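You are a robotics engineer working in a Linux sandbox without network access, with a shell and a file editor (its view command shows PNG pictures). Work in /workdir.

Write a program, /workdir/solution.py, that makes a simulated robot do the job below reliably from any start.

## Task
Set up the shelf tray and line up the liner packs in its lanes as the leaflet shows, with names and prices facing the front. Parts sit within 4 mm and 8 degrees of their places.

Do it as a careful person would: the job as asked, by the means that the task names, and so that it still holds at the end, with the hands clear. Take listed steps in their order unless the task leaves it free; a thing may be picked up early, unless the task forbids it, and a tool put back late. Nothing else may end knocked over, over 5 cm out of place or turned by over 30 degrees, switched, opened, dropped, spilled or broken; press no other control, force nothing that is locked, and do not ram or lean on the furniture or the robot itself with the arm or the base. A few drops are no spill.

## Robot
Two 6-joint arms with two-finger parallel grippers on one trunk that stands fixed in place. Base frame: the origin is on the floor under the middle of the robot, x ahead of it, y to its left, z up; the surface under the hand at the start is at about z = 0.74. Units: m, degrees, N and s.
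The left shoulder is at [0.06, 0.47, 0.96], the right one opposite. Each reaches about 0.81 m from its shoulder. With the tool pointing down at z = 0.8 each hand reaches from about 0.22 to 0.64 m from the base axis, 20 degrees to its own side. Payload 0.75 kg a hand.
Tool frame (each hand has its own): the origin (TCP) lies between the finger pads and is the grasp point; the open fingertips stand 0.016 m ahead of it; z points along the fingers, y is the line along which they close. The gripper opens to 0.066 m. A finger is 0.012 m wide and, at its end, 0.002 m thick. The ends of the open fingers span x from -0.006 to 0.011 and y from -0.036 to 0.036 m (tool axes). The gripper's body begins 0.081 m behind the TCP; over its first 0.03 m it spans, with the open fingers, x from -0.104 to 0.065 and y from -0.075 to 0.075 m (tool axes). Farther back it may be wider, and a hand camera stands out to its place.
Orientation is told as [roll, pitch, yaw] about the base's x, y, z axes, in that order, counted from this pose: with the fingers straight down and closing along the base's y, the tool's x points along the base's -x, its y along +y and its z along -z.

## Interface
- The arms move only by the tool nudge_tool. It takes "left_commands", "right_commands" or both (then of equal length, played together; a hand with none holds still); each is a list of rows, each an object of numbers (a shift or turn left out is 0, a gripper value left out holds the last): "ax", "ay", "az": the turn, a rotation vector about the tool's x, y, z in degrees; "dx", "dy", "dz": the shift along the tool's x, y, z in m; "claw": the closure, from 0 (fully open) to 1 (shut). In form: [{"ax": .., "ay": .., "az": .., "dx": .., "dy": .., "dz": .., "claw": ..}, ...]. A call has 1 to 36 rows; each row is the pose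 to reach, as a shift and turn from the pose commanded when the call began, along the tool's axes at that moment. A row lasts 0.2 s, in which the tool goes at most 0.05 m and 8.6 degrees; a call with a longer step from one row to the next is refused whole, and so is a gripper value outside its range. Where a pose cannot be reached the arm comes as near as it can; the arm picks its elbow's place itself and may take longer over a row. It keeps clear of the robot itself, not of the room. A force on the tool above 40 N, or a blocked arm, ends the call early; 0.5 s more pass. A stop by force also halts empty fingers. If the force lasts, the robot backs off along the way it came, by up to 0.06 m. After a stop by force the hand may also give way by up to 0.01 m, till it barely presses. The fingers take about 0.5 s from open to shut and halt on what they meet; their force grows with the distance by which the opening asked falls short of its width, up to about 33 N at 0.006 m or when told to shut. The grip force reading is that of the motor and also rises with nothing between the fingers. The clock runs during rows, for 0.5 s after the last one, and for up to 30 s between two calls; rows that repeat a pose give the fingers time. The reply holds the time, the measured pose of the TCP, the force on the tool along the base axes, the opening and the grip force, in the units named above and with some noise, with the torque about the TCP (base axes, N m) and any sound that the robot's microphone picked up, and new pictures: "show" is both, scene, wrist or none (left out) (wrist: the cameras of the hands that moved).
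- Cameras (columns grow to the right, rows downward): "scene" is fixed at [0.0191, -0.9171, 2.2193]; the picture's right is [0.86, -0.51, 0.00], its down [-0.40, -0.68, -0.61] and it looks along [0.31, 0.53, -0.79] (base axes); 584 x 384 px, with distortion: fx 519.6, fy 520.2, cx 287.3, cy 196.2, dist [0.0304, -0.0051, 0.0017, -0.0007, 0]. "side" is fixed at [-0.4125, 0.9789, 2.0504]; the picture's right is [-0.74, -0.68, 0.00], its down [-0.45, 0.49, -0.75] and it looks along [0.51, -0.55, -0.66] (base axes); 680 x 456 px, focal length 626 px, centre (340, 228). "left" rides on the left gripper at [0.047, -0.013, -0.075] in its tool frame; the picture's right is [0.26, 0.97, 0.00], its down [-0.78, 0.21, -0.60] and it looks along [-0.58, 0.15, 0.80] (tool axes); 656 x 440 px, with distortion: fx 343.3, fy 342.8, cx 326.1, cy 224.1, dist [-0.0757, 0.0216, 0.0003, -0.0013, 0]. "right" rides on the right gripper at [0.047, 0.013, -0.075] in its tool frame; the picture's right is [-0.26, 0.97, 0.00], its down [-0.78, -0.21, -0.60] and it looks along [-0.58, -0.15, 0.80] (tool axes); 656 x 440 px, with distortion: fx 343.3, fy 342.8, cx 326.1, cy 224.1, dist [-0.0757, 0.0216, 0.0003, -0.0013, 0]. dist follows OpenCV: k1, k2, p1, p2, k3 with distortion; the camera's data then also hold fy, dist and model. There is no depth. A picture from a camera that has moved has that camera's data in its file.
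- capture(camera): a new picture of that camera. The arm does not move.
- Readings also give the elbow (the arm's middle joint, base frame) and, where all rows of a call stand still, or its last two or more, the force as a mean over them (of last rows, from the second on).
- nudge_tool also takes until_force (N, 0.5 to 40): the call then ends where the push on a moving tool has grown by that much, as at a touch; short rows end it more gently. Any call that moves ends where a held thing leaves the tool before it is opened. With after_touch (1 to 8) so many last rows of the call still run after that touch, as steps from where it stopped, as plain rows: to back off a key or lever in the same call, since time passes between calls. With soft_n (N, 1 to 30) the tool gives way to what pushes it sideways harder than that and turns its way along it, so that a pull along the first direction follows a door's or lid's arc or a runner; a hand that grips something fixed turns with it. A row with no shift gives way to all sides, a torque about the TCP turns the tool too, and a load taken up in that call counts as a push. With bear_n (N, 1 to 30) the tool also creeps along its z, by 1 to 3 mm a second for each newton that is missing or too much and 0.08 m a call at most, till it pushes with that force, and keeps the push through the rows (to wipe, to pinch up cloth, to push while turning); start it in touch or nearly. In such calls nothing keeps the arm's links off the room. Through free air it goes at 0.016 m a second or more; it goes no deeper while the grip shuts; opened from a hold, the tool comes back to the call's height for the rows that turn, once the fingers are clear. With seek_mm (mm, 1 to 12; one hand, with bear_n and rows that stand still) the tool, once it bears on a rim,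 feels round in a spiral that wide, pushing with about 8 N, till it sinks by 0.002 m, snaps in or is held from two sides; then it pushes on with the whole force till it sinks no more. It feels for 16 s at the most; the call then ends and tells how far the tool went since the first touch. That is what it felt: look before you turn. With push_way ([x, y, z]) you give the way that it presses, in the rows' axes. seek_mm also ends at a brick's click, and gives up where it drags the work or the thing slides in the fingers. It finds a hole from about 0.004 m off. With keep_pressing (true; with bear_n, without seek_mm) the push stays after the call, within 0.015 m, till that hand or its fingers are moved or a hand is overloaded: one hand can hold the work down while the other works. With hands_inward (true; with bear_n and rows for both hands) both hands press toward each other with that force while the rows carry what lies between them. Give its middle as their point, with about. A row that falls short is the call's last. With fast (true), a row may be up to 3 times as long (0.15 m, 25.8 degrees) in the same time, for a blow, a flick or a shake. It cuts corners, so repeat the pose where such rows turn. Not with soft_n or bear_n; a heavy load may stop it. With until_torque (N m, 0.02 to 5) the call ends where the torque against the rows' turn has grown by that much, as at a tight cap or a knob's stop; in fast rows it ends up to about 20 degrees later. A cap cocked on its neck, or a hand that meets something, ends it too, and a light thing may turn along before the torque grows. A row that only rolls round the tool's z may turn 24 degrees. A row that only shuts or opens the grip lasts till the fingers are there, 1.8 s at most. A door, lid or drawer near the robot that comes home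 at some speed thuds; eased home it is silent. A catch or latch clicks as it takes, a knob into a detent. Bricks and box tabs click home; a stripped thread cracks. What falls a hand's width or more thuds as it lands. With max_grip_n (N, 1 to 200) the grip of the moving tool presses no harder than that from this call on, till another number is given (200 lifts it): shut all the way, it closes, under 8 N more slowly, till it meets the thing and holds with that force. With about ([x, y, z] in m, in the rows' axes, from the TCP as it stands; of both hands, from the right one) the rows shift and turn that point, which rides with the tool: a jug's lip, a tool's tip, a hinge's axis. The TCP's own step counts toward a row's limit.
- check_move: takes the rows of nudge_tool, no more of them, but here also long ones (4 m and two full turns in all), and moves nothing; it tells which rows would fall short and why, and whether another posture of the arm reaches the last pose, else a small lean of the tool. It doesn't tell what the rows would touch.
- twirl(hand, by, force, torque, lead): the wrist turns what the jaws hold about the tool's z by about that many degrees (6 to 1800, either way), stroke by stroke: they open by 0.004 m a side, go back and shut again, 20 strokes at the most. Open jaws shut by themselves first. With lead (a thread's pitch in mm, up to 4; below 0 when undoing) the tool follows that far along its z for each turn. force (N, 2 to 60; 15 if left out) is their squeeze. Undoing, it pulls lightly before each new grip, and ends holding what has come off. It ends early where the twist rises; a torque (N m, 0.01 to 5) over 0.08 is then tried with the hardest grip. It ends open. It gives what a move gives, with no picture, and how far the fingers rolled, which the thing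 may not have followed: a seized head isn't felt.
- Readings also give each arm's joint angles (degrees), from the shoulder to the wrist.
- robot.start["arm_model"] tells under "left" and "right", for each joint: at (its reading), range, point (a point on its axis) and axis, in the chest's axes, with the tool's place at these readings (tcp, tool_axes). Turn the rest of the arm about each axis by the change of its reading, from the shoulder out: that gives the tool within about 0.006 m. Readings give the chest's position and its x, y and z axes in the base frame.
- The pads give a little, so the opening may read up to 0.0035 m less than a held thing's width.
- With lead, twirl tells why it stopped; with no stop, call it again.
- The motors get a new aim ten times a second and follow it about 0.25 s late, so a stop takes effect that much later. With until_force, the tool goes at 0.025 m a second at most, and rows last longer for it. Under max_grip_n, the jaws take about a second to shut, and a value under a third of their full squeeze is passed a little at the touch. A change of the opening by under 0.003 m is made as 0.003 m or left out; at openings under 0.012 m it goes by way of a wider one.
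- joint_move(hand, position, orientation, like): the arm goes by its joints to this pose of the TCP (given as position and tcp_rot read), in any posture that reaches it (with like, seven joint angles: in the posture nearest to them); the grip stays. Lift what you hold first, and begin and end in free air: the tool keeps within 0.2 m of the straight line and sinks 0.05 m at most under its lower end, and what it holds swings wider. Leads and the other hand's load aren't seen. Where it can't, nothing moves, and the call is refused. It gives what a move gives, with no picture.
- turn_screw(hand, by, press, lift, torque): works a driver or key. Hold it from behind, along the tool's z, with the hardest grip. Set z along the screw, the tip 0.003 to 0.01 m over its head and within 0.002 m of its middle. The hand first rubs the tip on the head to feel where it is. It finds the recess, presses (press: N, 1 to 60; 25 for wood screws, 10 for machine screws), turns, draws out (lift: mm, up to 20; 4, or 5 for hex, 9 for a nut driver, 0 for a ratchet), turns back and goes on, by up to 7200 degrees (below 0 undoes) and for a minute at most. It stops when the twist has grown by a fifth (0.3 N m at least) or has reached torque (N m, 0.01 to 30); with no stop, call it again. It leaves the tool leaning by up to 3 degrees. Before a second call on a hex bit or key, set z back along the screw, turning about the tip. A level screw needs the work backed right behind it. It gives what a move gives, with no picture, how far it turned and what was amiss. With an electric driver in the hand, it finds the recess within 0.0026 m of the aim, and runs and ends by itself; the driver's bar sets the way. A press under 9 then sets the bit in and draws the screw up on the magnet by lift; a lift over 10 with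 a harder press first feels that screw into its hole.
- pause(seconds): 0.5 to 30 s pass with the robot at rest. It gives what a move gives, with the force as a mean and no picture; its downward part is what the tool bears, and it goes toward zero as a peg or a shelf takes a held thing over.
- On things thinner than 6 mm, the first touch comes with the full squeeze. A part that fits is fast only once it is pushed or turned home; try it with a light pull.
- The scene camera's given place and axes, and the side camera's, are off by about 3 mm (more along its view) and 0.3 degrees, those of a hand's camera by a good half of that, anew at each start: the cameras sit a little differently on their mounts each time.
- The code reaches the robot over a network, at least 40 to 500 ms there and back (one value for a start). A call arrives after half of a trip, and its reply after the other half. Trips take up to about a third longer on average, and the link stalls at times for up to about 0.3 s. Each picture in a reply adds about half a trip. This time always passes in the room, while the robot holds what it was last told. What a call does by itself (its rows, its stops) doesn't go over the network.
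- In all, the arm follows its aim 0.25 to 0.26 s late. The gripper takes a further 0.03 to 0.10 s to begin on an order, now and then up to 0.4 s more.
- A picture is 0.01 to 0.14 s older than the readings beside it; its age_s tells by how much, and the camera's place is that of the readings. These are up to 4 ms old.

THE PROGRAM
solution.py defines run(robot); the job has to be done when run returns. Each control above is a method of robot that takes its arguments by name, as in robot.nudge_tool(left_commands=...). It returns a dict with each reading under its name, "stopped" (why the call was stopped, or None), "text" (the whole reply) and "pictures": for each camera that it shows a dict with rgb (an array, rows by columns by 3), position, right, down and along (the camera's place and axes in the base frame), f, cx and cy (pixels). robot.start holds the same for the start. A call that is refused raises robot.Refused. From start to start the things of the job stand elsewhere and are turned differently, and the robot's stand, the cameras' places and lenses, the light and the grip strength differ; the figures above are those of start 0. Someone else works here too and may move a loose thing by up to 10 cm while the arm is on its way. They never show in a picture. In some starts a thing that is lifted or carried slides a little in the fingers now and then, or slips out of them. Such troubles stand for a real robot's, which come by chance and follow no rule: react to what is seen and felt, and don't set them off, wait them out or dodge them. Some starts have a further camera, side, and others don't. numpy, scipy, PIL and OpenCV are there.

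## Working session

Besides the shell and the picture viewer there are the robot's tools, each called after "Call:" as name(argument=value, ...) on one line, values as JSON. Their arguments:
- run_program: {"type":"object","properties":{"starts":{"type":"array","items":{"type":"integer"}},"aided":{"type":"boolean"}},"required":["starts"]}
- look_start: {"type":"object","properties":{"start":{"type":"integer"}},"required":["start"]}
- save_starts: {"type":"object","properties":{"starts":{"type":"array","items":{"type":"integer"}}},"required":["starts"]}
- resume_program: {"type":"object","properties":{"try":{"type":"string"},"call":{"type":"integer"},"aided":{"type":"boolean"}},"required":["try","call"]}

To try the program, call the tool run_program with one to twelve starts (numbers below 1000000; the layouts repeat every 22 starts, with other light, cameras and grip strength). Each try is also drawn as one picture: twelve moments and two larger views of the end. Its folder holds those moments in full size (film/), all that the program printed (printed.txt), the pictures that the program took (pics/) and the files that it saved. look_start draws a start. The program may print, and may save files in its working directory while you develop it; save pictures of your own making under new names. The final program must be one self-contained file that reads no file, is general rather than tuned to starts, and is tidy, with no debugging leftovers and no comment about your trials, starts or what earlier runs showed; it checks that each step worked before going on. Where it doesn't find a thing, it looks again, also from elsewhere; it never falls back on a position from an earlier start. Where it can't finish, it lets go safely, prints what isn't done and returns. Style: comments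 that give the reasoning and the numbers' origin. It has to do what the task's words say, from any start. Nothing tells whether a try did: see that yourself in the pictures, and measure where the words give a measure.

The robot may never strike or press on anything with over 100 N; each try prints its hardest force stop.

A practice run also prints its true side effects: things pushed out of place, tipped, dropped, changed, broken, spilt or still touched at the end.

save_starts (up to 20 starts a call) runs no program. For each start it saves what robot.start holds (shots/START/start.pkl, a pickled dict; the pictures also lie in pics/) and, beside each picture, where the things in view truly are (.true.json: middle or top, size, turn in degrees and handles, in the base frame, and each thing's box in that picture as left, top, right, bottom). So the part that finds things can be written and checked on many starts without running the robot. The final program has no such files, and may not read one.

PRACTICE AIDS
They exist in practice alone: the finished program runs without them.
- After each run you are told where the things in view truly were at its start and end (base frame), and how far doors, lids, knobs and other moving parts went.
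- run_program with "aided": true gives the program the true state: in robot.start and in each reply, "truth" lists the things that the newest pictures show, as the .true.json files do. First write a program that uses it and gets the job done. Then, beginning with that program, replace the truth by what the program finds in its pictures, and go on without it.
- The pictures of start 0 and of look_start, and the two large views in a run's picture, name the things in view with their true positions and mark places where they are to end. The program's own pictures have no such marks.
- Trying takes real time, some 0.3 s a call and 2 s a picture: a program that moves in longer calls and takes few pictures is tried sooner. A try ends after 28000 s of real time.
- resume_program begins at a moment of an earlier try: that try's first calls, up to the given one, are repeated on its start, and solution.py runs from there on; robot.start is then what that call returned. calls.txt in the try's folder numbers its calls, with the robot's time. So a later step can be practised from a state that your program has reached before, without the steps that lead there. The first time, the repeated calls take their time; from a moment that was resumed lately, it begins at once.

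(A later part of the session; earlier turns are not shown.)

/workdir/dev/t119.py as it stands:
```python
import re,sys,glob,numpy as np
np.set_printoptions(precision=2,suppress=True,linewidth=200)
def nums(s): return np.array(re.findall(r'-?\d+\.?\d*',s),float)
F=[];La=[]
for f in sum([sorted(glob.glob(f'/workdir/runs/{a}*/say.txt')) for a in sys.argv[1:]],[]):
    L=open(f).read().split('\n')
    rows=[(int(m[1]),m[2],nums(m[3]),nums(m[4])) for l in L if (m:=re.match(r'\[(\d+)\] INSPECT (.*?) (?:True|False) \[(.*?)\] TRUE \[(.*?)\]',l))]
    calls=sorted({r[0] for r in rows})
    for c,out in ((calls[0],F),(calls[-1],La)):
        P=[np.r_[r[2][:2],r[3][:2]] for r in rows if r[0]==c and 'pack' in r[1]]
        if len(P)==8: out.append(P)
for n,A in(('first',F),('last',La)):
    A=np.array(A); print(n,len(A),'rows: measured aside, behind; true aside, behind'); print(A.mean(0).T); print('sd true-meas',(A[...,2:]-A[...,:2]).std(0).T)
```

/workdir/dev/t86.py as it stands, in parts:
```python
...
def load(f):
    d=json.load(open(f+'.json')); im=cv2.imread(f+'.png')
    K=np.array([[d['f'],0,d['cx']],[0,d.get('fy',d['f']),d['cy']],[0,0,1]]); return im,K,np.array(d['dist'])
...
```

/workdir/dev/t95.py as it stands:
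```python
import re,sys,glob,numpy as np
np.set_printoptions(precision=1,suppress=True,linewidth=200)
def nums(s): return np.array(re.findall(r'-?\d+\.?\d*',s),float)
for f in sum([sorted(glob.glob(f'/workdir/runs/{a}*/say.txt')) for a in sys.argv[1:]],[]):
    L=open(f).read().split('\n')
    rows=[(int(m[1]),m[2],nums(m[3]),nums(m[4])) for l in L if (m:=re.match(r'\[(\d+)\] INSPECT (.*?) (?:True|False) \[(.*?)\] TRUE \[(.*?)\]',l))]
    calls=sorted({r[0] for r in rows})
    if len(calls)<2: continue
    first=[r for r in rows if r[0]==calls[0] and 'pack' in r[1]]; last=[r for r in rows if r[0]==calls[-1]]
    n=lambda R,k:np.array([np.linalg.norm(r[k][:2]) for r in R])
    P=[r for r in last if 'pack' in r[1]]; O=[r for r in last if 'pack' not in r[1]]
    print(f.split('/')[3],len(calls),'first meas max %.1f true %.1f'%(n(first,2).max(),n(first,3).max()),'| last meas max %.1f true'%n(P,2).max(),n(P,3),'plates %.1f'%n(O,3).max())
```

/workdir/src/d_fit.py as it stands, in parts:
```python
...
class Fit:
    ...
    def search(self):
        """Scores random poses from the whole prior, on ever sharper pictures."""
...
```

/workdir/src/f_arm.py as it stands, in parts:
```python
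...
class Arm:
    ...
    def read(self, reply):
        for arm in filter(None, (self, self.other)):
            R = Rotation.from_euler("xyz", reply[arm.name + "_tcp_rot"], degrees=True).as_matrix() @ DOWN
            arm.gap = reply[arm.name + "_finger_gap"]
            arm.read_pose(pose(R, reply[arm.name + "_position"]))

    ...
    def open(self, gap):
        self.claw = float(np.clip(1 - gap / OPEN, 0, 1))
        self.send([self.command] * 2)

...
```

Call:
run_program(starts=[95,96,97,98,99,100,101,102,103,104,105,106], aided=true)

```text
start 95: the program ran to its end; ended at 2052 s after 804 calls; force stops 0; side effects: none; picture: runs/048_start95/film.png
truly, at the start (base frame, m): lane divider middle [0.588, -0.11, 0.769], turned -90.0 degrees; lane divider middle [0.588, -0.16, 0.769], turned -90.0 degrees; lane divider middle [0.588, -0.21, 0.769], turned -90.0 degrees; tall back plate middle [0.588, -0.263, 0.783], turned 0.0 degrees; low front fence middle [0.588, -0.32, 0.767], turned 0.0 degrees; plain liner pack middle [0.658, 0.425, 0.778], turned -86.0 degrees; plain liner pack middle [0.645, 0.198, 0.778], turned 9.0 degrees; plain liner pack middle [0.553, 0.32, 0.778], turned -90.0 degrees; plain liner pack middle [0.448, 0.32, 0.778], turned -93.0 degrees; price ticket middle [0.418, -0.26, 0.766], turned -90.0 degrees; rose liner pack middle [0.658, 0.32, 0.778], turned -96.0 degrees; rose liner pack middle [0.55, 0.444, 0.778], turned 5.0 degrees; rose liner pack middle [0.553, 0.215, 0.778], turned -91.0 degrees; rose liner pack middle [0.448, 0.215, 0.778], turned -96.0 degrees; price ticket middle [0.418, -0.15, 0.766], turned -90.0 degrees
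truly, at the end (base frame, m): lane divider middle [0.556, 0.139, 0.775], turned -90.0 degrees; lane divider middle [0.556, 0.052, 0.775], turned -90.0 degrees; lane divider middle [0.556, -0.037, 0.775], turned -90.0 degrees; tall back plate middle [0.685, 0.052, 0.789], turned 90.0 degrees; low front fence middle [0.428, 0.05, 0.773], turned 90.0 degrees; plain liner pack middle [0.467, 0.095, 0.784], turned -89.0 degrees; plain liner pack middle [0.526, 0.094, 0.784], turned -89.0 degrees; plain liner pack middle [0.644, 0.094, 0.784], turned -89.0 degrees; plain liner pack middle [0.585, 0.097, 0.784], turned -89.0 degrees; price ticket middle [0.412, 0.094, 0.772], turned -90.0 degrees; rose liner pack middle [0.467, 0.007, 0.784], turned -90.0 degrees; rose liner pack middle [0.585, 0.006, 0.784], turned -89.0 degrees; rose liner pack middle [0.526, 0.005, 0.784], turned -89.0 degrees; rose liner pack middle [0.644, 0.008, 0.784], turned -89.0 degrees; price ticket middle [0.412, 0.007, 0.772], turned -89.0 degrees; security tag middle [0.248, -0.64, 0.75], turned -110.0 degrees
[441] FORGET rose pack[547,219,748,-91] 
All parts are in their places.
calls 804 time 2052.1 cpu 104

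start 96: the program ran to its end; ended at 2223 s after 849 calls; force stops 0; side effects: none; picture: runs/048_start96/film.png
truly, at the start (base frame, m): lane divider middle [0.588, -0.11, 0.769], turned -90.0 degrees; lane divider middle [0.588, -0.16, 0.769], turned -90.0 degrees; lane divider middle [0.588, -0.21, 0.769], turned -90.0 degrees; tall back plate middle [0.588, -0.264, 0.783], turned 0.0 degrees; low front fence middle [0.588, -0.32, 0.767], turned 0.0 degrees; plain liner pack middle [0.657, 0.414, 0.778], turned -101.0 degrees; plain liner pack middle [0.658, 0.215, 0.778], turned -86.0 degrees; plain liner pack middle [0.54, 0.328, 0.778], turned 13.0 degrees; plain liner pack middle [0.448, 0.32, 0.778], turned -93.0 degrees; price ticket middle [0.418, -0.26, 0.766], turned -90.0 degrees; rose liner pack middle [0.658, 0.32, 0.778], turned -96.0 degrees; rose liner pack middle [0.553, 0.425, 0.778], turned -92.0 degrees; rose liner pack middle [0.553, 0.215, 0.778], turned -91.0 degrees; rose liner pack middle [0.448, 0.215, 0.778], turned -96.0 degrees; price ticket middle [0.418, -0.15, 0.766], turned -90.0 degrees; shelf tray middle [0.55, 0.05, 0.757], turned -90.0 degrees
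truly, at the end (base frame, m): lane divider middle [0.56, 0.05, 0.775], turned -90.0 degrees; lane divider middle [0.561, -0.038, 0.775], turned -90.0 degrees; lane divider middle [0.561, 0.139, 0.775], turned -90.0 degrees; tall back plate middle [0.69, 0.049, 0.789], turned 90.0 degrees; low front fence middle [0.433, 0.049, 0.773], turned 90.0 degrees; plain liner pack middle [0.533, 0.094, 0.784], turned -89.0 degrees; plain liner pack middle [0.473, 0.094, 0.784], turned -89.0 degrees; plain liner pack middle [0.65, 0.093, 0.784], turned -89.0 degrees; plain liner pack middle [0.591, 0.091, 0.784], turned -90.0 degrees; price ticket middle [0.417, 0.093, 0.772], turned -90.0 degrees; rose liner pack middle [0.65, 0.003, 0.784], turned -90.0 degrees; rose liner pack middle [0.532, 0.003, 0.784], turned -89.0 degrees; rose liner pack middle [0.474, 0.007, 0.784], turned -90.0 degrees; rose liner pack middle [0.589, 0.007, 0.784], turned -90.0 degrees; price ticket middle [0.417, 0.005, 0.772], turned -90.0 degrees; security tag middle [0.248, -0.64, 0.75], turned -110.0 degrees
[312] !! stopped: stopped in row 8 (left hand): the held thing left the tool; the commanded pose is now the measured one
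[312] FORGET plain pack[544,313,831,12] held
[507] FORGET rose pack[558,200,748,-92] 
All parts are in their places.
calls 849 time 2223.2 cpu 114

start 97: the program ran to its end; ended at 1950 s after 780 calls; force stops 0; side effects: none; picture: runs/048_start97/film.png
truly, at the start (base frame, m): lane divider middle [0.588, -0.11, 0.769], turned -90.0 degrees; lane divider middle [0.588, -0.16, 0.769], turned -90.0 degrees; lane divider middle [0.588, -0.21, 0.769], turned -90.0 degrees; tall back plate middle [0.588, -0.263, 0.783], turned 0.0 degrees; low front fence middle [0.588, -0.32, 0.767], turned 0.0 degrees; plain liner pack middle [0.658, 0.425, 0.778], turned -86.0 degrees; plain liner pack middle [0.633, 0.197, 0.778], turned -174.0 degrees; plain liner pack middle [0.553, 0.32, 0.778], turned -90.0 degrees; plain liner pack middle [0.448, 0.32, 0.778], turned -93.0 degrees; price ticket middle [0.418, -0.26, 0.766], turned -90.0 degrees; rose liner pack middle [0.647, 0.301, 0.778], turned -177.0 degrees; rose liner pack middle [0.553, 0.425, 0.778], turned -92.0 degrees; rose liner pack middle [0.553, 0.215, 0.778], turned -91.0 degrees; rose liner pack middle [0.448, 0.215, 0.778], turned -96.0 degrees; price ticket middle [0.418, -0.15, 0.766], turned -90.0 degrees; shelf tray middle [0.55, 0.05, 0.757], turned -90.0 degrees
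truly, at the end (base frame, m): lane divider middle [0.558, 0.05, 0.775], turned -90.0 degrees; lane divider middle [0.557, -0.038, 0.775], turned -90.0 degrees; lane divider middle [0.558, 0.137, 0.775], turned -90.0 degrees; tall back plate middle [0.686, 0.048, 0.789], turned 90.0 degrees; low front fence middle [0.429, 0.049, 0.773], turned 90.0 degrees; plain liner pack middle [0.47, 0.092, 0.784], turned -90.0 degrees; plain liner pack middle [0.528, 0.093, 0.784], turned -90.0 degrees; plain liner pack middle [0.586, 0.094, 0.784], turned -90.0 degrees; plain liner pack middle [0.645, 0.091, 0.784], turned -90.0 degrees; price ticket middle [0.414, 0.095, 0.772], turned -90.0 degrees; rose liner pack middle [0.469, 0.006, 0.784], turned -89.0 degrees; rose liner pack middle [0.586, 0.005, 0.784], turned -90.0 degrees; rose liner pack middle [0.645, 0.003, 0.784], turned -90.0 degrees; rose liner pack middle [0.528, 0.004, 0.784], turned -90.0 degrees; price ticket middle [0.413, 0.007, 0.772], turned -90.0 degrees; security tag middle [0.248, -0.64, 0.75], turned -110.0 degrees
All parts are in their places.
calls 780 time 1949.8 cpu 93

start 98: the program ran to its end; ended at 2049 s after 802 calls; force stops 1, the hardest at 40 N; side effects: none; picture: runs/048_start98/film.png
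truly, at the start (base frame, m): lane divider middle [0.588, -0.11, 0.769], turned -90.0 degrees; lane divider middle [0.588, -0.16, 0.769], turned -90.0 degrees; lane divider middle [0.588, -0.21, 0.769], turned -90.0 degrees; tall back plate middle [0.588, -0.264, 0.783], turned 0.0 degrees; low front fence middle [0.588, -0.32, 0.767], turned 0.0 degrees; plain liner pack middle [0.658, 0.425, 0.778], turned -86.0 degrees; plain liner pack middle [0.658, 0.215, 0.778], turned -86.0 degrees; plain liner pack middle [0.562, 0.307, 0.778], turned -103.0 degrees; plain liner pack middle [0.432, 0.328, 0.778], turned -132.0 degrees; price ticket middle [0.418, -0.26, 0.766], turned -90.0 degrees; rose liner pack middle [0.658, 0.32, 0.778], turned -96.0 degrees; rose liner pack middle [0.553, 0.425, 0.778], turned -92.0 degrees; rose liner pack middle [0.553, 0.215, 0.778], turned -91.0 degrees; rose liner pack middle [0.466, 0.226, 0.778], turned 121.0 degrees; price ticket middle [0.418, -0.15, 0.766], turned -90.0 degrees; security tag middle [0.248, -0.64, 0.75], turned -110.0 degrees
truly, at the end (base frame, m): lane divider middle [0.559, 0.05, 0.775], turned -90.0 degrees; lane divider middle [0.559, 0.137, 0.775], turned -90.0 degrees; lane divider middle [0.557, -0.04, 0.775], turned -90.0 degrees; tall back plate middle [0.688, 0.048, 0.789], turned 90.0 degrees; low front fence middle [0.43, 0.049, 0.773], turned 90.0 degrees; plain liner pack middle [0.53, 0.094, 0.784], turned -90.0 degrees; plain liner pack middle [0.47, 0.093, 0.784], turned -90.0 degrees; plain liner pack middle [0.59, 0.094, 0.784], turned -90.0 degrees; plain liner pack middle [0.648, 0.093, 0.784], turned -90.0 degrees; price ticket middle [0.415, 0.094, 0.772], turned -90.0 degrees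; rose liner pack middle [0.469, 0.006, 0.784], turned -90.0 degrees; rose liner pack middle [0.647, 0.004, 0.784], turned -90.0 degrees; rose liner pack middle [0.528, 0.004, 0.784], turned -90.0 degrees; rose liner pack middle [0.587, 0.005, 0.784], turned -90.0 degrees; price ticket middle [0.414, 0.006, 0.772], turned -90.0 degrees; security tag middle [0.248, -0.64, 0.75], turned -110.0 degrees
[225] !! stopped: stopped in row 8 (right hand): the force on the tool passed its limit at 40 N (the readings are from after the
All parts are in their places.
calls 802 time 2049.2 cpu 92

start 99: the program ran to its end; ended at 1881 s after 827 calls; force stops 0; side effects: none; picture: runs/048_start99/film.png
truly, at the start (base frame, m): lane divider middle [0.588, -0.21, 0.769], turned -90.0 degrees; lane divider middle [0.588, -0.26, 0.769], turned -90.0 degrees; lane divider middle [0.588, -0.31, 0.769], turned -90.0 degrees; tall back plate middle [0.588, -0.364, 0.783], turned 0.0 degrees; low front fence middle [0.588, -0.42, 0.767], turned 0.0 degrees; plain liner pack middle [0.672, 0.338, 0.778], turned 36.0 degrees; plain liner pack middle [0.658, 0.115, 0.778], turned -86.0 degrees; plain liner pack middle [0.553, 0.22, 0.778], turned -90.0 degrees; plain liner pack middle [0.448, 0.22, 0.778], turned -93.0 degrees; price ticket middle [0.418, -0.36, 0.766], turned -90.0 degrees; rose liner pack middle [0.658, 0.22, 0.778], turned -96.0 degrees; rose liner pack middle [0.553, 0.325, 0.778], turned -92.0 degrees; rose liner pack middle [0.553, 0.115, 0.778], turned -91.0 degrees; rose liner pack middle [0.448, 0.115, 0.778], turned -96.0 degrees; price ticket middle [0.418, -0.25, 0.766], turned -90.0 degrees; shelf tray middle [0.55, -0.05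, 0.757], turned -90.0 degrees
truly, at the end (base frame, m): lane divider middle [0.558, 0.039, 0.775], turned -90.0 degrees; lane divider middle [0.557, -0.139, 0.775], turned -90.0 degrees; lane divider middle [0.559, -0.051, 0.775], turned -90.0 degrees; tall back plate middle [0.687, -0.049, 0.789], turned 90.0 degrees; low front fence middle [0.43, -0.051, 0.773], turned -90.0 degrees; plain liner pack middle [0.645, -0.005, 0.784], turned -89.0 degrees; plain liner pack middle [0.47, -0.006, 0.784], turned -90.0 degrees; plain liner pack middle [0.586, -0.004, 0.784], turned -89.0 degrees; plain liner pack middle [0.528, -0.004, 0.784], turned -89.0 degrees; price ticket middle [0.414, -0.005, 0.772], turned -90.0 degrees; rose liner pack middle [0.471, -0.095, 0.784], turned -90.0 degrees; rose liner pack middle [0.587, -0.093, 0.784], turned -90.0 degrees; rose liner pack middle [0.529, -0.095, 0.784], turned -89.0 degrees; rose liner pack middle [0.646, -0.094, 0.784], turned -89.0 degrees; price ticket middle [0.414, -0.093, 0.772], turned -90.0 degrees; security tag middle [0.248, -0.74, 0.75], turned -110.0 degrees
All parts are in their places.
calls 827 time 1880.9 cpu 115

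start 100: the program ran to its end; ended at 1729 s after 747 calls; force stops 0; side effects: none; picture: runs/048_start100/film.png
truly, at the start (base frame, m): lane divider middle [0.588, -0.11, 0.769], turned -90.0 degrees; lane divider middle [0.588, -0.16, 0.769], turned -90.0 degrees; lane divider middle [0.588, -0.21, 0.769], turned -90.0 degrees; tall back plate middle [0.588, -0.264, 0.783], turned 0.0 degrees; low front fence middle [0.588, -0.32, 0.767], turned 0.0 degrees; plain liner pack middle [0.658, 0.425, 0.778], turned -86.0 degrees; plain liner pack middle [0.658, 0.215, 0.778], turned -86.0 degrees; plain liner pack middle [0.553, 0.32, 0.778], turned -90.0 degrees; plain liner pack middle [0.448, 0.32, 0.778], turned -93.0 degrees; price ticket middle [0.418, -0.26, 0.766], turned -90.0 degrees; rose liner pack middle [0.658, 0.32, 0.778], turned -96.0 degrees; rose liner pack middle [0.563, 0.443, 0.778], turned -48.0 degrees; rose liner pack middle [0.553, 0.215, 0.778], turned -91.0 degrees; rose liner pack middle [0.448, 0.215, 0.778], turned -96.0 degrees; price ticket middle [0.418, -0.15, 0.766], turned -90.0 degrees; shelf tray middle [0.55, 0.05, 0.757], turned -90.0 degrees
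truly, at the end (base frame, m): lane divider middle [0.559, 0.137, 0.775], turned -90.0 degrees; lane divider middle [0.559, 0.049, 0.775], turned -90.0 degrees; lane divider middle [0.558, -0.039, 0.775], turned -90.0 degrees; tall back plate middle [0.688, 0.049, 0.789], turned 90.0 degrees; low front fence middle [0.431, 0.049, 0.773], turned 90.0 degrees; plain liner pack middle [0.529, 0.094, 0.784], turned -90.0 degrees; plain liner pack middle [0.472, 0.093, 0.784], turned -90.0 degrees; plain liner pack middle [0.646, 0.095, 0.784], turned -90.0 degrees; plain liner pack middle [0.587, 0.094, 0.784], turned -90.0 degrees; price ticket middle [0.415, 0.094, 0.772], turned -90.0 degrees; rose liner pack middle [0.471, 0.005, 0.784], turned -89.0 degrees; rose liner pack middle [0.588, 0.004, 0.784], turned -90.0 degrees; rose liner pack middle [0.646, 0.004, 0.784], turned -90.0 degrees; rose liner pack middle [0.529, 0.004, 0.784], turned -90.0 degrees; price ticket middle [0.415, 0.006, 0.772], turned -90.0 degrees; security tag middle [0.248, -0.64, 0.75], turned -110.0 degrees
[282] FORGET plain pack[447,325,748,-93] 
All parts are in their places.
calls 747 time 1729.0 cpu 93

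start 101: the program ran to its end; ended at 1812 s after 781 calls; force stops 0; side effects: none; picture: runs/048_start101/film.png
truly, at the start (base frame, m): lane divider middle [0.588, -0.11, 0.769], turned -90.0 degrees; lane divider middle [0.588, -0.16, 0.769], turned -90.0 degrees; lane divider middle [0.588, -0.21, 0.769], turned -90.0 degrees; tall back plate middle [0.588, -0.264, 0.783], turned 0.0 degrees; low front fence middle [0.588, -0.32, 0.767], turned 0.0 degrees; plain liner pack middle [0.658, 0.425, 0.778], turned -86.0 degrees; plain liner pack middle [0.643, 0.215, 0.778], turned 58.0 degrees; plain liner pack middle [0.553, 0.32, 0.778], turned -90.0 degrees; plain liner pack middle [0.448, 0.32, 0.778], turned -93.0 degrees; price ticket middle [0.418, -0.26, 0.766], turned -90.0 degrees; rose liner pack middle [0.658, 0.32, 0.778], turned -96.0 degrees; rose liner pack middle [0.549, 0.443, 0.778], turned 172.0 degrees; rose liner pack middle [0.553, 0.215, 0.778], turned -91.0 degrees; rose liner pack middle [0.448, 0.215, 0.778], turned -96.0 degrees; price ticket middle [0.418, -0.15, 0.766], turned -90.0 degrees; shelf tray middle [0.55, 0.05, 0.757], turned -90.0 degrees
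truly, at the end (base frame, m): lane divider middle [0.558, 0.139, 0.775], turned -90.0 degrees; lane divider middle [0.558, 0.05, 0.775], turned -90.0 degrees; lane divider middle [0.557, -0.04, 0.775], turned -90.0 degrees; tall back plate middle [0.687, 0.049, 0.789], turned 90.0 degrees; low front fence middle [0.43, 0.05, 0.773], turned 90.0 degrees; plain liner pack middle [0.528, 0.094, 0.784], turned -90.0 degrees; plain liner pack middle [0.469, 0.096, 0.784], turned -90.0 degrees; plain liner pack middle [0.646, 0.094, 0.784], turned -90.0 degrees; plain liner pack middle [0.587, 0.093, 0.784], turned -90.0 degrees; price ticket middle [0.414, 0.094, 0.772], turned -90.0 degrees; rose liner pack middle [0.469, 0.006, 0.784], turned -90.0 degrees; rose liner pack middle [0.528, 0.005, 0.784], turned -90.0 degrees; rose liner pack middle [0.586, 0.003, 0.784], turned -90.0 degrees; rose liner pack middle [0.644, 0.004, 0.784], turned -90.0 degrees; price ticket middle [0.414, 0.006, 0.772], turned -90.0 degrees; security tag middle [0.248, -0.64, 0.75], turned -110.0 degrees
[378] FORGET plain pack[632,209,748,58] 
All parts are in their places.
calls 781 time 1811.7 cpu 105

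start 102: the program ran to its end; ended at 1870 s after 778 calls; force stops 0; side effects: none; picture: runs/048_start102/film.png
truly, at the start (base frame, m): lane divider middle [0.588, -0.11, 0.769], turned -90.0 degrees; lane divider middle [0.588, -0.16, 0.769], turned -90.0 degrees; lane divider middle [0.588, -0.21, 0.769], turned -90.0 degrees; tall back plate middle [0.588, -0.264, 0.783], turned 0.0 degrees; low front fence middle [0.588, -0.32, 0.767], turned 0.0 degrees; plain liner pack middle [0.658, 0.425, 0.778], turned -86.0 degrees; plain liner pack middle [0.658, 0.215, 0.778], turned -86.0 degrees; plain liner pack middle [0.553, 0.32, 0.778], turned -90.0 degrees; plain liner pack middle [0.448, 0.32, 0.778], turned -93.0 degrees; price ticket middle [0.418, -0.26, 0.766], turned -90.0 degrees; rose liner pack middle [0.639, 0.338, 0.778], turned -174.0 degrees; rose liner pack middle [0.553, 0.425, 0.778], turned -92.0 degrees; rose liner pack middle [0.543, 0.198, 0.778], turned 169.0 degrees; rose liner pack middle [0.448, 0.215, 0.778], turned -96.0 degrees; price ticket middle [0.418, -0.15, 0.766], turned -90.0 degrees; shelf tray middle [0.55, 0.05, 0.757], turned -90.0 degrees
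truly, at the end (base frame, m): lane divider middle [0.556, 0.052, 0.775], turned -90.0 degrees; lane divider middle [0.557, 0.139, 0.775], turned -90.0 degrees; lane divider middle [0.555, -0.036, 0.775], turned -90.0 degrees; tall back plate middle [0.686, 0.051, 0.789], turned 90.0 degrees; low front fence middle [0.429, 0.052, 0.773], turned 90.0 degrees; plain liner pack middle [0.527, 0.095, 0.784], turned -90.0 degrees; plain liner pack middle [0.468, 0.095, 0.784], turned -90.0 degrees; plain liner pack middle [0.586, 0.096, 0.784], turned -90.0 degrees; plain liner pack middle [0.645, 0.095, 0.784], turned -89.0 degrees; price ticket middle [0.413, 0.095, 0.772], turned -90.0 degrees; rose liner pack middle [0.468, 0.006, 0.784], turned -90.0 degrees; rose liner pack middle [0.647, 0.006, 0.784], turned -90.0 degrees; rose liner pack middle [0.527, 0.006, 0.784], turned -90.0 degrees; rose liner pack middle [0.586, 0.007, 0.784], turned -90.0 degrees; price ticket middle [0.413, 0.009, 0.772], turned -90.0 degrees; security tag middle [0.248, -0.64, 0.75], turned -110.0 degrees
All parts are in their places.
calls 778 time 1869.7 cpu 113

start 103: the program ran to its end; ended at 2067 s after 844 calls; force stops 0; side effects: none; picture: runs/048_start103/film.png
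truly, at the start (base frame, m): lane divider middle [0.588, -0.11, 0.769], turned -90.0 degrees; lane divider middle [0.588, -0.16, 0.769], turned -90.0 degrees; lane divider middle [0.588, -0.21, 0.769], turned -90.0 degrees; tall back plate middle [0.588, -0.264, 0.783], turned 0.0 degrees; low front fence middle [0.588, -0.32, 0.767], turned 0.0 degrees; plain liner pack middle [0.658, 0.425, 0.778], turned -86.0 degrees; plain liner pack middle [0.658, 0.215, 0.778], turned -86.0 degrees; plain liner pack middle [0.553, 0.32, 0.778], turned -90.0 degrees; plain liner pack middle [0.448, 0.32, 0.778], turned -93.0 degrees; price ticket middle [0.418, -0.26, 0.766], turned -90.0 degrees; rose liner pack middle [0.658, 0.32, 0.778], turned -96.0 degrees; rose liner pack middle [0.553, 0.425, 0.778], turned -92.0 degrees; rose liner pack middle [0.572, 0.224, 0.778], turned 176.0 degrees; rose liner pack middle [0.448, 0.215, 0.778], turned -96.0 degrees; price ticket middle [0.418, -0.15, 0.766], turned -90.0 degrees
truly, at the end (base frame, m): lane divider middle [0.558, 0.052, 0.775], turned -90.0 degrees; lane divider middle [0.558, -0.036, 0.775], turned -90.0 degrees; lane divider middle [0.559, 0.14, 0.775], turned -90.0 degrees; tall back plate middle [0.688, 0.051, 0.789], turned 90.0 degrees; low front fence middle [0.431, 0.052, 0.773], turned 90.0 degrees; plain liner pack middle [0.529, 0.096, 0.784], turned -90.0 degrees; plain liner pack middle [0.47, 0.097, 0.784], turned -89.0 degrees; plain liner pack middle [0.647, 0.095, 0.784], turned -89.0 degrees; plain liner pack middle [0.587, 0.096, 0.784], turned -90.0 degrees; price ticket middle [0.415, 0.097, 0.772], turned -90.0 degrees; rose liner pack middle [0.471, 0.008, 0.784], turned -90.0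 degrees; rose liner pack middle [0.588, 0.007, 0.784], turned -89.0 degrees; rose liner pack middle [0.529, 0.007, 0.784], turned -90.0 degrees; rose liner pack middle [0.647, 0.006, 0.784], turned -90.0 degrees; price ticket middle [0.415, 0.008, 0.772], turned -90.0 degrees; security tag middle [0.248, -0.64, 0.75], turned -110.0 degrees
[293] FORGET plain pack[455,321,748,-93] 
All parts are in their places.
calls 844 time 2066.8 cpu 110

start 104: the program ran to its end; ended at 1871 s after 769 calls; force stops 0; side effects: none; picture: runs/048_start104/film.png
truly, at the start (base frame, m): lane divider middle [0.588, -0.11, 0.769], turned -90.0 degrees; lane divider middle [0.588, -0.16, 0.769], turned -90.0 degrees; lane divider middle [0.588, -0.21, 0.769], turned -90.0 degrees; tall back plate middle [0.588, -0.263, 0.783], turned 0.0 degrees; low front fence middle [0.588, -0.32, 0.767], turned 0.0 degrees; plain liner pack middle [0.658, 0.425, 0.778], turned -86.0 degrees; plain liner pack middle [0.658, 0.215, 0.778], turned -86.0 degrees; plain liner pack middle [0.535, 0.329, 0.778], turned 11.0 degrees; plain liner pack middle [0.448, 0.32, 0.778], turned -93.0 degrees; price ticket middle [0.418, -0.26, 0.766], turned -90.0 degrees; rose liner pack middle [0.658, 0.32, 0.778], turned -96.0 degrees; rose liner pack middle [0.553, 0.425, 0.778], turned -92.0 degrees; rose liner pack middle [0.551, 0.241, 0.778], turned -7.0 degrees; rose liner pack middle [0.447, 0.226, 0.778], turned -104.0 degrees; price ticket middle [0.418, -0.15, 0.766], turned -90.0 degrees; shelf tray middle [0.55, 0.05, 0.757], turned -90.0 degrees
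truly, at the end (base frame, m): lane divider middle [0.558, 0.14, 0.775], turned -90.0 degrees; lane divider middle [0.557, 0.053, 0.775], turned -90.0 degrees; lane divider middle [0.557, -0.036, 0.775], turned -90.0 degrees; tall back plate middle [0.687, 0.052, 0.789], turned 90.0 degrees; low front fence middle [0.43, 0.051, 0.773], turned 90.0 degrees; plain liner pack middle [0.528, 0.096, 0.784], turned -89.0 degrees; plain liner pack middle [0.469, 0.096, 0.784], turned -89.0 degrees; plain liner pack middle [0.586, 0.096, 0.784], turned -89.0 degrees; plain liner pack middle [0.646, 0.095, 0.784], turned -89.0 degrees; price ticket middle [0.413, 0.096, 0.772], turned -90.0 degrees; rose liner pack middle [0.47, 0.009, 0.784], turned -89.0 degrees; rose liner pack middle [0.586, 0.007, 0.784], turned -89.0 degrees; rose liner pack middle [0.528, 0.008, 0.784], turned -89.0 degrees; rose liner pack middle [0.647, 0.008, 0.784], turned -90.0 degrees; price ticket middle [0.414, 0.008, 0.772], turned -90.0 degrees; security tag middle [0.248, -0.64, 0.75], turned -110.0 degrees
[281] FORGET plain pack[448,314,748,-93] 
All parts are in their places.
calls 769 time 1870.6 cpu 104

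start 105: the program ran to its end; ended at 2245 s after 853 calls; force stops 0; side effects: none; picture: runs/048_start105/film.png
truly, at the start (base frame, m): lane divider middle [0.588, -0.11, 0.769], turned -90.0 degrees; lane divider middle [0.588, -0.16, 0.769], turned -90.0 degrees; lane divider middle [0.588, -0.21, 0.769], turned -90.0 degrees; tall back plate middle [0.588, -0.264, 0.783], turned 0.0 degrees; low front fence middle [0.588, -0.32, 0.767], turned 0.0 degrees; plain liner pack middle [0.641, 0.413, 0.778], turned 152.0 degrees; plain liner pack middle [0.658, 0.215, 0.778], turned -86.0 degrees; plain liner pack middle [0.553, 0.32, 0.778], turned -90.0 degrees; plain liner pack middle [0.448, 0.32, 0.778], turned -93.0 degrees; price ticket middle [0.418, -0.26, 0.766], turned -90.0 degrees; rose liner pack middle [0.658, 0.32, 0.778], turned -96.0 degrees; rose liner pack middle [0.553, 0.425, 0.778], turned -92.0 degrees; rose liner pack middle [0.567, 0.221, 0.778], turned -20.0 degrees; rose liner pack middle [0.448, 0.215, 0.778], turned -96.0 degrees; price ticket middle [0.418, -0.15, 0.766], turned -90.0 degrees; shelf tray middle [0.55, 0.05, 0.757], turned -90.0 degrees
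truly, at the end (base frame, m): lane divider middle [0.558, 0.051, 0.775], turned -90.0 degrees; lane divider middle [0.558, -0.037, 0.775], turned -90.0 degrees; lane divider middle [0.559, 0.138, 0.775], turned -90.0 degrees; tall back plate middle [0.688, 0.051, 0.789], turned 90.0 degrees; low front fence middle [0.431, 0.049, 0.773], turned 90.0 degrees; plain liner pack middle [0.53, 0.094, 0.784], turned -89.0 degrees; plain liner pack middle [0.471, 0.094, 0.784], turned -89.0 degrees; plain liner pack middle [0.646, 0.094, 0.784], turned -90.0 degrees; plain liner pack middle [0.587, 0.093, 0.784], turned -89.0 degrees; price ticket middle [0.415, 0.094, 0.772], turned -90.0 degrees; rose liner pack middle [0.472, 0.007, 0.784], turned -90.0 degrees; rose liner pack middle [0.588, 0.005, 0.784], turned -90.0 degrees; rose liner pack middle [0.529, 0.007, 0.784], turned -90.0 degrees; rose liner pack middle [0.647, 0.008, 0.784], turned -89.0 degrees; price ticket middle [0.415, 0.007, 0.772], turned -90.0 degrees; security tag middle [0.248, -0.64, 0.75], turned -110.0 degrees
All parts are in their places.
calls 853 time 2245.1 cpu 108

start 106: the program ran to its end; ended at 2095 s after 900 calls; force stops 0; side effects: none; picture: runs/048_start106/film.png
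truly, at the start (base frame, m): lane divider middle [0.588, -0.16, 0.769], turned -90.0 degrees; lane divider middle [0.588, -0.21, 0.769], turned -90.0 degrees; lane divider middle [0.588, -0.26, 0.769], turned -90.0 degrees; tall back plate middle [0.588, -0.314, 0.783], turned 0.0 degrees; low front fence middle [0.588, -0.37, 0.767], turned 0.0 degrees; plain liner pack middle [0.652, 0.363, 0.778], turned -37.0 degrees; plain liner pack middle [0.658, 0.165, 0.778], turned -86.0 degrees; plain liner pack middle [0.553, 0.27, 0.778], turned -90.0 degrees; plain liner pack middle [0.448, 0.27, 0.778], turned -93.0 degrees; price ticket middle [0.418, -0.31, 0.766], turned -90.0 degrees; rose liner pack middle [0.674, 0.259, 0.778], turned 168.0 degrees; rose liner pack middle [0.553, 0.375, 0.778], turned -92.0 degrees; rose liner pack middle [0.553, 0.165, 0.778], turned -91.0 degrees; rose liner pack middle [0.448, 0.165, 0.778], turned -96.0 degrees; price ticket middle [0.418, -0.2, 0.766], turned -90.0 degrees; shelf tray middle [0.55, 0.0, 0.757], turned -90.0 degrees
truly, at the end (base frame, m): lane divider middle [0.557, 0.087, 0.775], turned -90.0 degrees; lane divider middle [0.559, 0.0, 0.775], turned -90.0 degrees; lane divider middle [0.558, -0.088, 0.775], turned -90.0 degrees; tall back plate middle [0.687, 0.001, 0.789], turned 90.0 degrees; low front fence middle [0.43, -0.001, 0.773], turned 90.0 degrees; plain liner pack middle [0.648, 0.045, 0.784], turned -89.0 degrees; plain liner pack middle [0.469, 0.041, 0.784], turned -89.0 degrees; plain liner pack middle [0.531, 0.043, 0.784], turned -89.0 degrees; plain liner pack middle [0.59, 0.045, 0.784], turned -89.0 degrees; price ticket middle [0.414, 0.044, 0.772], turned -90.0 degrees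; rose liner pack middle [0.47, -0.045, 0.784], turned -90.0 degrees; rose liner pack middle [0.587, -0.046, 0.784], turned -89.0 degrees; rose liner pack middle [0.646, -0.045, 0.784], turned -90.0 degrees; rose liner pack middle [0.528, -0.045, 0.784], turned -89.0 degrees; price ticket middle [0.415, -0.046, 0.772], turned -90.0 degrees; security tag middle [0.248, -0.69, 0.75], turned -110.0 degrees
All parts are in their places.
calls 900 time 2095.1 cpu 112
```

```bash
cd /workdir; ls runs | tail -3; python3 dev/t118.py 048; python3 dev/t95.py 048; python3 dev/t108.py 048 | tail -5; grep -n -B6 -A6 "stopped" runs/048_start98/say.txt | cut -c1-170
```

```text
048_start97
048_start98
048_start99
12
mean [[ 95.75  36.75 -21.67 -80.75  95.75  36.33 -22.17 -80.5 ]
 [ 43.92  44.42  44.25  44.   -44.75 -44.58 -44.92 -43.75]]
sd [[0.72 1.09 0.75 0.83 1.16 0.75 0.55 0.96]
 [1.19 1.26 0.83 1.   1.3  1.19 0.86 1.01]]
old [2.06 2.42 2.55 2.61 2.69 2.97 3.56 4.39] 1
sym [2.28 2.28 2.34 2.41 2.56 2.72 3.33 4.02] 1
drawn [2.16 2.25 2.42 2.51 2.55 2.62 3.04 3.67] 0
outline [2.82 2.91 2.91 3.01 3.09 3.14 3.16 3.24] 0
048_start100 2 first meas max 1.8 true 2.3 | last meas max 1.9 true [2.3 1.6 0.9 1.8 1.7 0.9 0.9 0.8] plates 2.0
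048_start101 2 first meas max 2.4 true 2.2 | last meas max 2.4 true [1.5 1.8 1.3 2.2 3.9 3.7 1.5 1.2] plates 1.0
048_start102 2 first meas max 2.1 true 2.0 | last meas max 1.6 true [1.3 0.4 1.2 1.2 2.3 0.9 1.8 1.8] plates 2.0
048_start103 2 first meas max 1.8 true 2.0 | last meas max 1.7 true [1.3 1.4 0.4 0.8 1.9 0.9 0.9 0.8] plates 2.0
048_start104 2 first meas max 1.8 true 1.6 | last meas max 2.1 true [1.3 1.4 0.4 0.3 0.5 1.6 0.4 1.4] plates 2.2
048_start105 2 first meas max 2.4 true 2.8 | last meas max 2.6 true [1.5 1.8 0.7 0.8 2.3 0.9 1.2 2.2] plates 2.2
048_start106 3 first meas max 3.0 true 3.3 | last meas max 2.0 true [1.9 2.4 1.7 2.5 1.5 1.6 1.3 0.3] plates 1.1
048_start95 2 first meas max 2.0 true 1.9 | last meas max 1.8 true [1.3 1.8 1.2 0.3 1.3 0.9 1.8 0.3] plates 2.2
048_start96 2 first meas max 2.1 true 2.8 | last meas max 3.0 true [0.5 2.2 1.1 0.8 1.9 3.3 1.8 2.3] plates 1.0
048_start97 2 first meas max 2.1 true 2.8 | last meas max 1.7 true [2.7 1.6 0.4 1.4 2.3 1.4 0.9 1.2] plates 2.2
048_start98 2 first meas max 1.9 true 2.2 | last meas max 1.6 true [0.5 1.8 1.1 0.3 0.9 1.4 1.5 1.7] plates 1.2
048_start99 3 first meas max 2.8 true 2.7 | last meas max 1.8 true [1.7 2.3 1.8 0.8 0.5 1.3 1.1 2. ] plates 2.2
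36-[177] grasp L divider[437,-37,754,0] tip [-36.8   0.   22. ] tilt 24 lean -0 cam 0.4
37-[189]  put at [ 7.9 88.4  5.5] tip [-37.3  -0.   21. ] tilt 24 lean -0 cam 0.4
38-[205]   released divider[439,140,754,0] true-est [-2.2 -2.2  0.4] yaw -90.0 tilt 0
39-[205] DONE divider [ 1.2 -0.6  0.2  0.  -0.   0.1] TRUE [ 1.  -0.4  0.5] yaw -90.0 tilt 0 t 576.4
40-[205] grasp R divider[589,-108,748,0] tip [-36.8   0.   22. ] tilt 36 lean -0 cam 0.6
41-[215]  put at [ 7.9 -0.   5.5] tip [-37.1   0.   21.4] tilt 36 lean -0 cam 0.6
42:[225] !! stopped: stopped in row 8 (right hand): the force on the tool passed its limit at 40 N (the readings are from after the
43-[247]   released divider[438,52,754,0] true-est [-1.  -1.1  0.4] yaw -90.0 tilt 0
44-[247] DONE divider [ 0.7  0.6  0.1  0.1 -0.2  0.1] TRUE [0.  1.  0.5] yaw -90.0 tilt 0 t 682.2
45-[247] grasp R divider[589,-209,748,0] tip [-36.8   0.   22. ] tilt 0 lean 0 cam 0.0
46-[256]  put at [  8.  -88.4   5.5] tip [-38.1   0.   19.7] tilt -0 lean -0 cam 0.0
47-[274]   released divider[436,-36,754,0] true-est [-1.2 -1.8  0.5] yaw -90.0 tilt 5
48-[274] DONE divider [-1.4  0.3 -0.7  4.4 -0.  -0.2] TRUE [-2.  -0.6  0.5] yaw -90.0 tilt 5 t 747.2
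```

```bash
cd /workdir && grep -E "INSPECT rose pack|tray off" runs/048_start101/say.txt | cut -c1-150; grep -n -A12 "DONE plain pack" runs/048_start101/say.txt | tail -14 | cut -c1-170; python3 dev/t119.py 048; python3 - <<'E'
import pickle,numpy as np
log=pickle.load(open('runs/048_start101/log.pkl','rb'))
t=[r['truth'] for n,kw,r in log if n=='capture' and r.get('truth')][-1]
print([(x['name'],x['centre'],x['yaw']) for x in t if 'tray' in x['name'] or 'divider' in x['name']])
E
```

```text
[95] tray off goal by [ 0.5  0.1  0.1  0.1 -0.1  0.2]
[629] INSPECT rose pack True [-0.2 -1.4  0.3  0.2 -0.  -0. ] TRUE [-0.2 -1.5  1. ] yaw -90.0 tilt 0
[629] INSPECT rose pack True [ 1.2 -0.6  0.1  0.2 -0.   0.6] TRUE [ 1.8 -0.4  1. ] yaw -89.0 tilt 0
[629] INSPECT rose pack True [ 0.4 -0.5 -0.5  0.2  0.   0.1] TRUE [0.8 0.7 1. ] yaw -89.0 tilt 0
[629] INSPECT rose pack True [-1.  -1.4 -0.4  0.2  0.1  0.2] TRUE [-0.2 -0.2  1. ] yaw -89.0 tilt 0
[653] tray off goal by [-0.  -1.   0.1  0.  -0.  -0.4]
[780] INSPECT rose pack True [-0.3 -2.2 -0.2 -0.  -0.1  0.8] TRUE [ 1.8 -3.5  1. ] yaw -90.0 tilt 0
[780] INSPECT rose pack True [ 0.7 -1.1 -0.2  0.   0.   1.8] TRUE [ 2.8 -2.4  1. ] yaw -90.0 tilt 0
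[780] INSPECT rose pack True [ 0.5 -0.1 -0.2 -0.  -0.   0.3] TRUE [ 0.8 -1.3  1. ] yaw -90.0 tilt 0
[780] INSPECT rose pack True [-1.  -0.8 -0.5  0.1  0.1  0.2] TRUE [-0.2 -1.2  1. ] yaw -90.0 tilt 0
--
86:[461] DONE plain pack [-1.9 -1.1  0.8  0.1 -0.2  0.1] TRUE [-1.8 -1.2  1. ] yaw -89.0 tilt 0 t 1096.0
87-[461] grasp L rose pack[438,209,748,-97] tip [ 0.  0. 39.] tilt 36 lean 0 cam -0.6
88-[463]    measure l False rose pack[438,209,748,-97]  true-est [10.   6.   0.5] yaw -96.0 tilt 0
89-[472]  put at [ 84.5 -44.2   5.5] tip [ 0.7 -0.  40.1] tilt 36 lean 0 cam -0.6
90-[474]     fit tray BAD 0.00 n=0 moved [0. 0. 0. 0. 0. 0.] sd [1.  1.  0.4 0.1 0.1 0.3]
91-[474]     fit tray BAD 0.00 n=0 moved [0. 0. 0. 0. 0. 0.] sd [5.  5.  0.4 0.1 0.1 1.5]
92-[474]     fit tray BAD 0.00 n=0 moved [0. 0. 0. 0. 0. 0.] sd [40.  40.   0.4  0.1  0.1  5. ]
93-[474]    measure l False rose pack[505,0,841,-90] held true-est [ 9.6  6.3 -0.6] yaw -90.0 tilt 0
94-[485]   released rose pack[506,0,753,-90] true-est [8.7 6.3 1.3] yaw -90.0 tilt 0
95-[485] push left [ -0.4 -10.4   0.4   0.2  -0.1   0.1] tip [  0.  -30.   29.5] tilt 0 lean 0 cam -0.5
96-[498] DONE rose pack [-0.3 -0.9  0.5  0.1 -0.   0.1] TRUE [-0.2 -1.5  1. ] yaw -90.0 tilt 0 t 1189.2
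97-[498] grasp L rose pack[466,299,748,-90] tip [ 0.  0. 39.] tilt 18 lean -0 cam 0.3
98-[509]  put at [ 25.4 -44.2   5.5] tip [ 0.2 -0.  39.4] tilt 18 lean -0 cam 0.3
first 12 rows: measured aside, behind; true aside, behind
[[-0.11 -0.46 -0.08 -0.05  0.62  0.27  0.4  -0.33]
 [-0.45 -0.5   0.02  0.01 -0.13 -0.55 -0.32  0.33]
 [-0.11 -0.35 -0.18  0.07  0.82  0.66  0.83  0.33]
 [-0.48 -0.3   0.3   0.32 -0.27 -0.5   0.18  1.03]]
sd true-meas [[0.6  0.46 0.61 0.47 0.8  0.6  0.3  0.37]
 [0.65 0.46 0.56 0.66 0.53 0.53 0.45 0.49]]
last 12 rows: measured aside, behind; true aside, behind
[[ 0.06 -0.26 -0.11  0.08  0.08 -0.28  0.47 -0.66]
 [-0.51 -0.51  0.09  0.13 -0.49 -0.67  0.1   0.47]
 [ 0.28 -0.22 -0.05  0.2   0.55  0.38  0.72 -0.45]
 [-0.75 -0.65  0.03  0.05 -0.75 -1.07 -0.47  0.3 ]]
sd true-meas [[0.78 0.54 0.35 0.45 0.71 0.6  0.21 0.46]
 [0.34 0.29 0.41 0.68 0.91 0.67 0.44 0.57]]
[('lane divider', [0.558, 0.139, 0.775], -90.0), ('lane divider', [0.558, 0.05, 0.775], -90.0), ('lane divider', [0.557, -0.04, 0.775], -90.0), ('shelf tray', [0.551, 0.05, 0.757], -90.0)]
```

```bash
cd /workdir && cat src/[a-z]_*.py > /tmp/final.py && python3 - <<'E'
import ast,re,collections,tokenize
src=open('/tmp/final.py').read(); tree=ast.parse(src)
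words=collections.Counter(t.string for t in tokenize.generate_tokens(open('/tmp/final.py').readline) if t.type==tokenize.NAME)
defs=set()
for n in ast.walk(tree):
    if isinstance(n,(ast.FunctionDef,ast.ClassDef)): defs.add(n.name)
    if isinstance(n,(ast.Import,ast.ImportFrom)): defs|={a.asname or a.name for a in n.names}
    if isinstance(n,ast.Name) and isinstance(n.ctx,ast.Store): defs.add(n.id)
    if isinstance(n,ast.Attribute) and isinstance(n.ctx,ast.Store): defs.add(n.attr)
print('used once:',[d for d in defs if words[d]<2])
loads={n.attr for n in ast.walk(tree) if isinstance(n,ast.Attribute) and isinstance(n.ctx,ast.Load)}
print('attrs never read:',{n.attr for n in ast.walk(tree) if isinstance(n,ast.Attribute) and isinstance(n.ctx,ast.Store)}-loads)
for f in ast.walk(tree):
    if isinstance(f,ast.FunctionDef):
        st={n.id for n in ast.walk(f) if isinstance(n,ast.Name) and isinstance(n.ctx,ast.Store)}|{a.arg for a in f.args.args}
        ld={n.id for n in ast.walk(f) if isinstance(n,ast.Name) and isinstance(n.ctx,ast.Load)}
        if st-ld-{'_','self'}: print('unused in',f.name,st-ld-{'_','self'})
L=src.split('\n'); print(len(L),'lines; >125:',sum(len(l)>125 for l in L),'max',max(map(len,L)))
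for i,l in enumerate(L):
    if re.search(r'\b(trial|tries|runs?|start \d|starts|debug|TODO|earlier|truth|open\(|pickle|print)\b',l): print(i+1,l.strip()[:150])
E
python3 -m pyflakes /tmp/final.py 2>&1 | head; awk 'length>125{print FILENAME":"FNR": "length}' src/*.py
```

```text
used once: []
attrs never read: set()
2030 lines; >125: 11 max 145
236 """A plate, ticket or pack. Origin: the middle of its underside; x runs along it; any print faces -y."""
311 if rest < 2:        # top and front have the same print: the name, a line of text and two waves
316 elif rest == 2:     # the back: a label with a bar code, small print and a heading
338 """How strongly pixels have the hue of a pack's print, whatever the light: blue over red, or red over green."""
476 run = shape.b - shape.a
477 counts = (np.linalg.norm(run[edges], axis=1) / (0.7 * MM)).astype(int) + 1
480 local = shape.a[e] + along[:, None] * run[e]
483 length = np.linalg.norm(self.view.pixels(apply(to_camera, local + run[e] / n[:, None])) - uv, axis=1)
487 return (np.full(len(e), i), local[pick], unit(run[e]) @ T[:3, :3].T,
594 """Moves a pack so that the print on its top matches the picture. Returns the correlation, or 0 if poor."""
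606 # Light falls unevenly on the dome: plain slopes are taken out of both picture and print.
622 # Hue tells the print from other edges; green, which is sharper, then places it.
640 # A straight coloured edge can match the stripes of the print, but not what varies along them.
654 """A level grid of points; columns run along x and rows along y."""
715 """Packs whose top is seen steeply enough that it can't be taken for the front, which has the same print."""
724 candidates.append((match, Part(kind, T @ shift(y=1 * MM))))     # the print's middle is 1 mm ahead
865 """The poses of upper arm, forearm and tool; the links run along their x."""
1116 def open(self, gap):
1355 arm.open(OPEN)
1414 if part.is_pack and part is arm.held:       # its print tells where its top is, but hardly how it is tilted
1532 rests = range(2 if found else 5)        # only top and front have the print, and both ends look alike
1663 arm.open(24 * MM if squeeze else OPEN)
1686 arm.open(24 * MM)
1742 arm.open(OPEN)
1753 arm.open(gap)
1763 arm.open(gap)
1831 arm.open(arm.gap + RELEASE.get(part.kind, 4 * MM))
1857 arm.open(SPREAD)
1874 # The way to go was measured against the tray; where it starts, the hand's own camera tells best.
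1884 arm.open(SPREAD)
1942 arm.open(min(arm.gap + 10 * MM, OPEN))
1947 """Does a step; if it gets stuck, frees the hands and tries it twice more, in other poses."""
1960 if place.part and place.part is self.unseen:        # an earlier try got stuck before its look
2016 def run(robot):
2021 print(f"Not finished: {trouble}.")
2027 print(f"The hands aren't back at rest: {trouble}.")
2029 print(f"Not in place: {', '.join(open_places)}." if open_places else "All parts are in their places.")
python3.13: No module named pyflakes
src/c_models.py:123: 136
src/d_fit.py:186: 131
src/e_find.py:122: 145
src/f_arm.py:92: 129
src/g_job.py:190: 126
src/g_job.py:323: 129
src/g_job.py:398: 127
src/g_job.py:443: 131
src/g_job.py:633: 127
src/g_job.py:769: 134
src/g_job.py:770: 132
```

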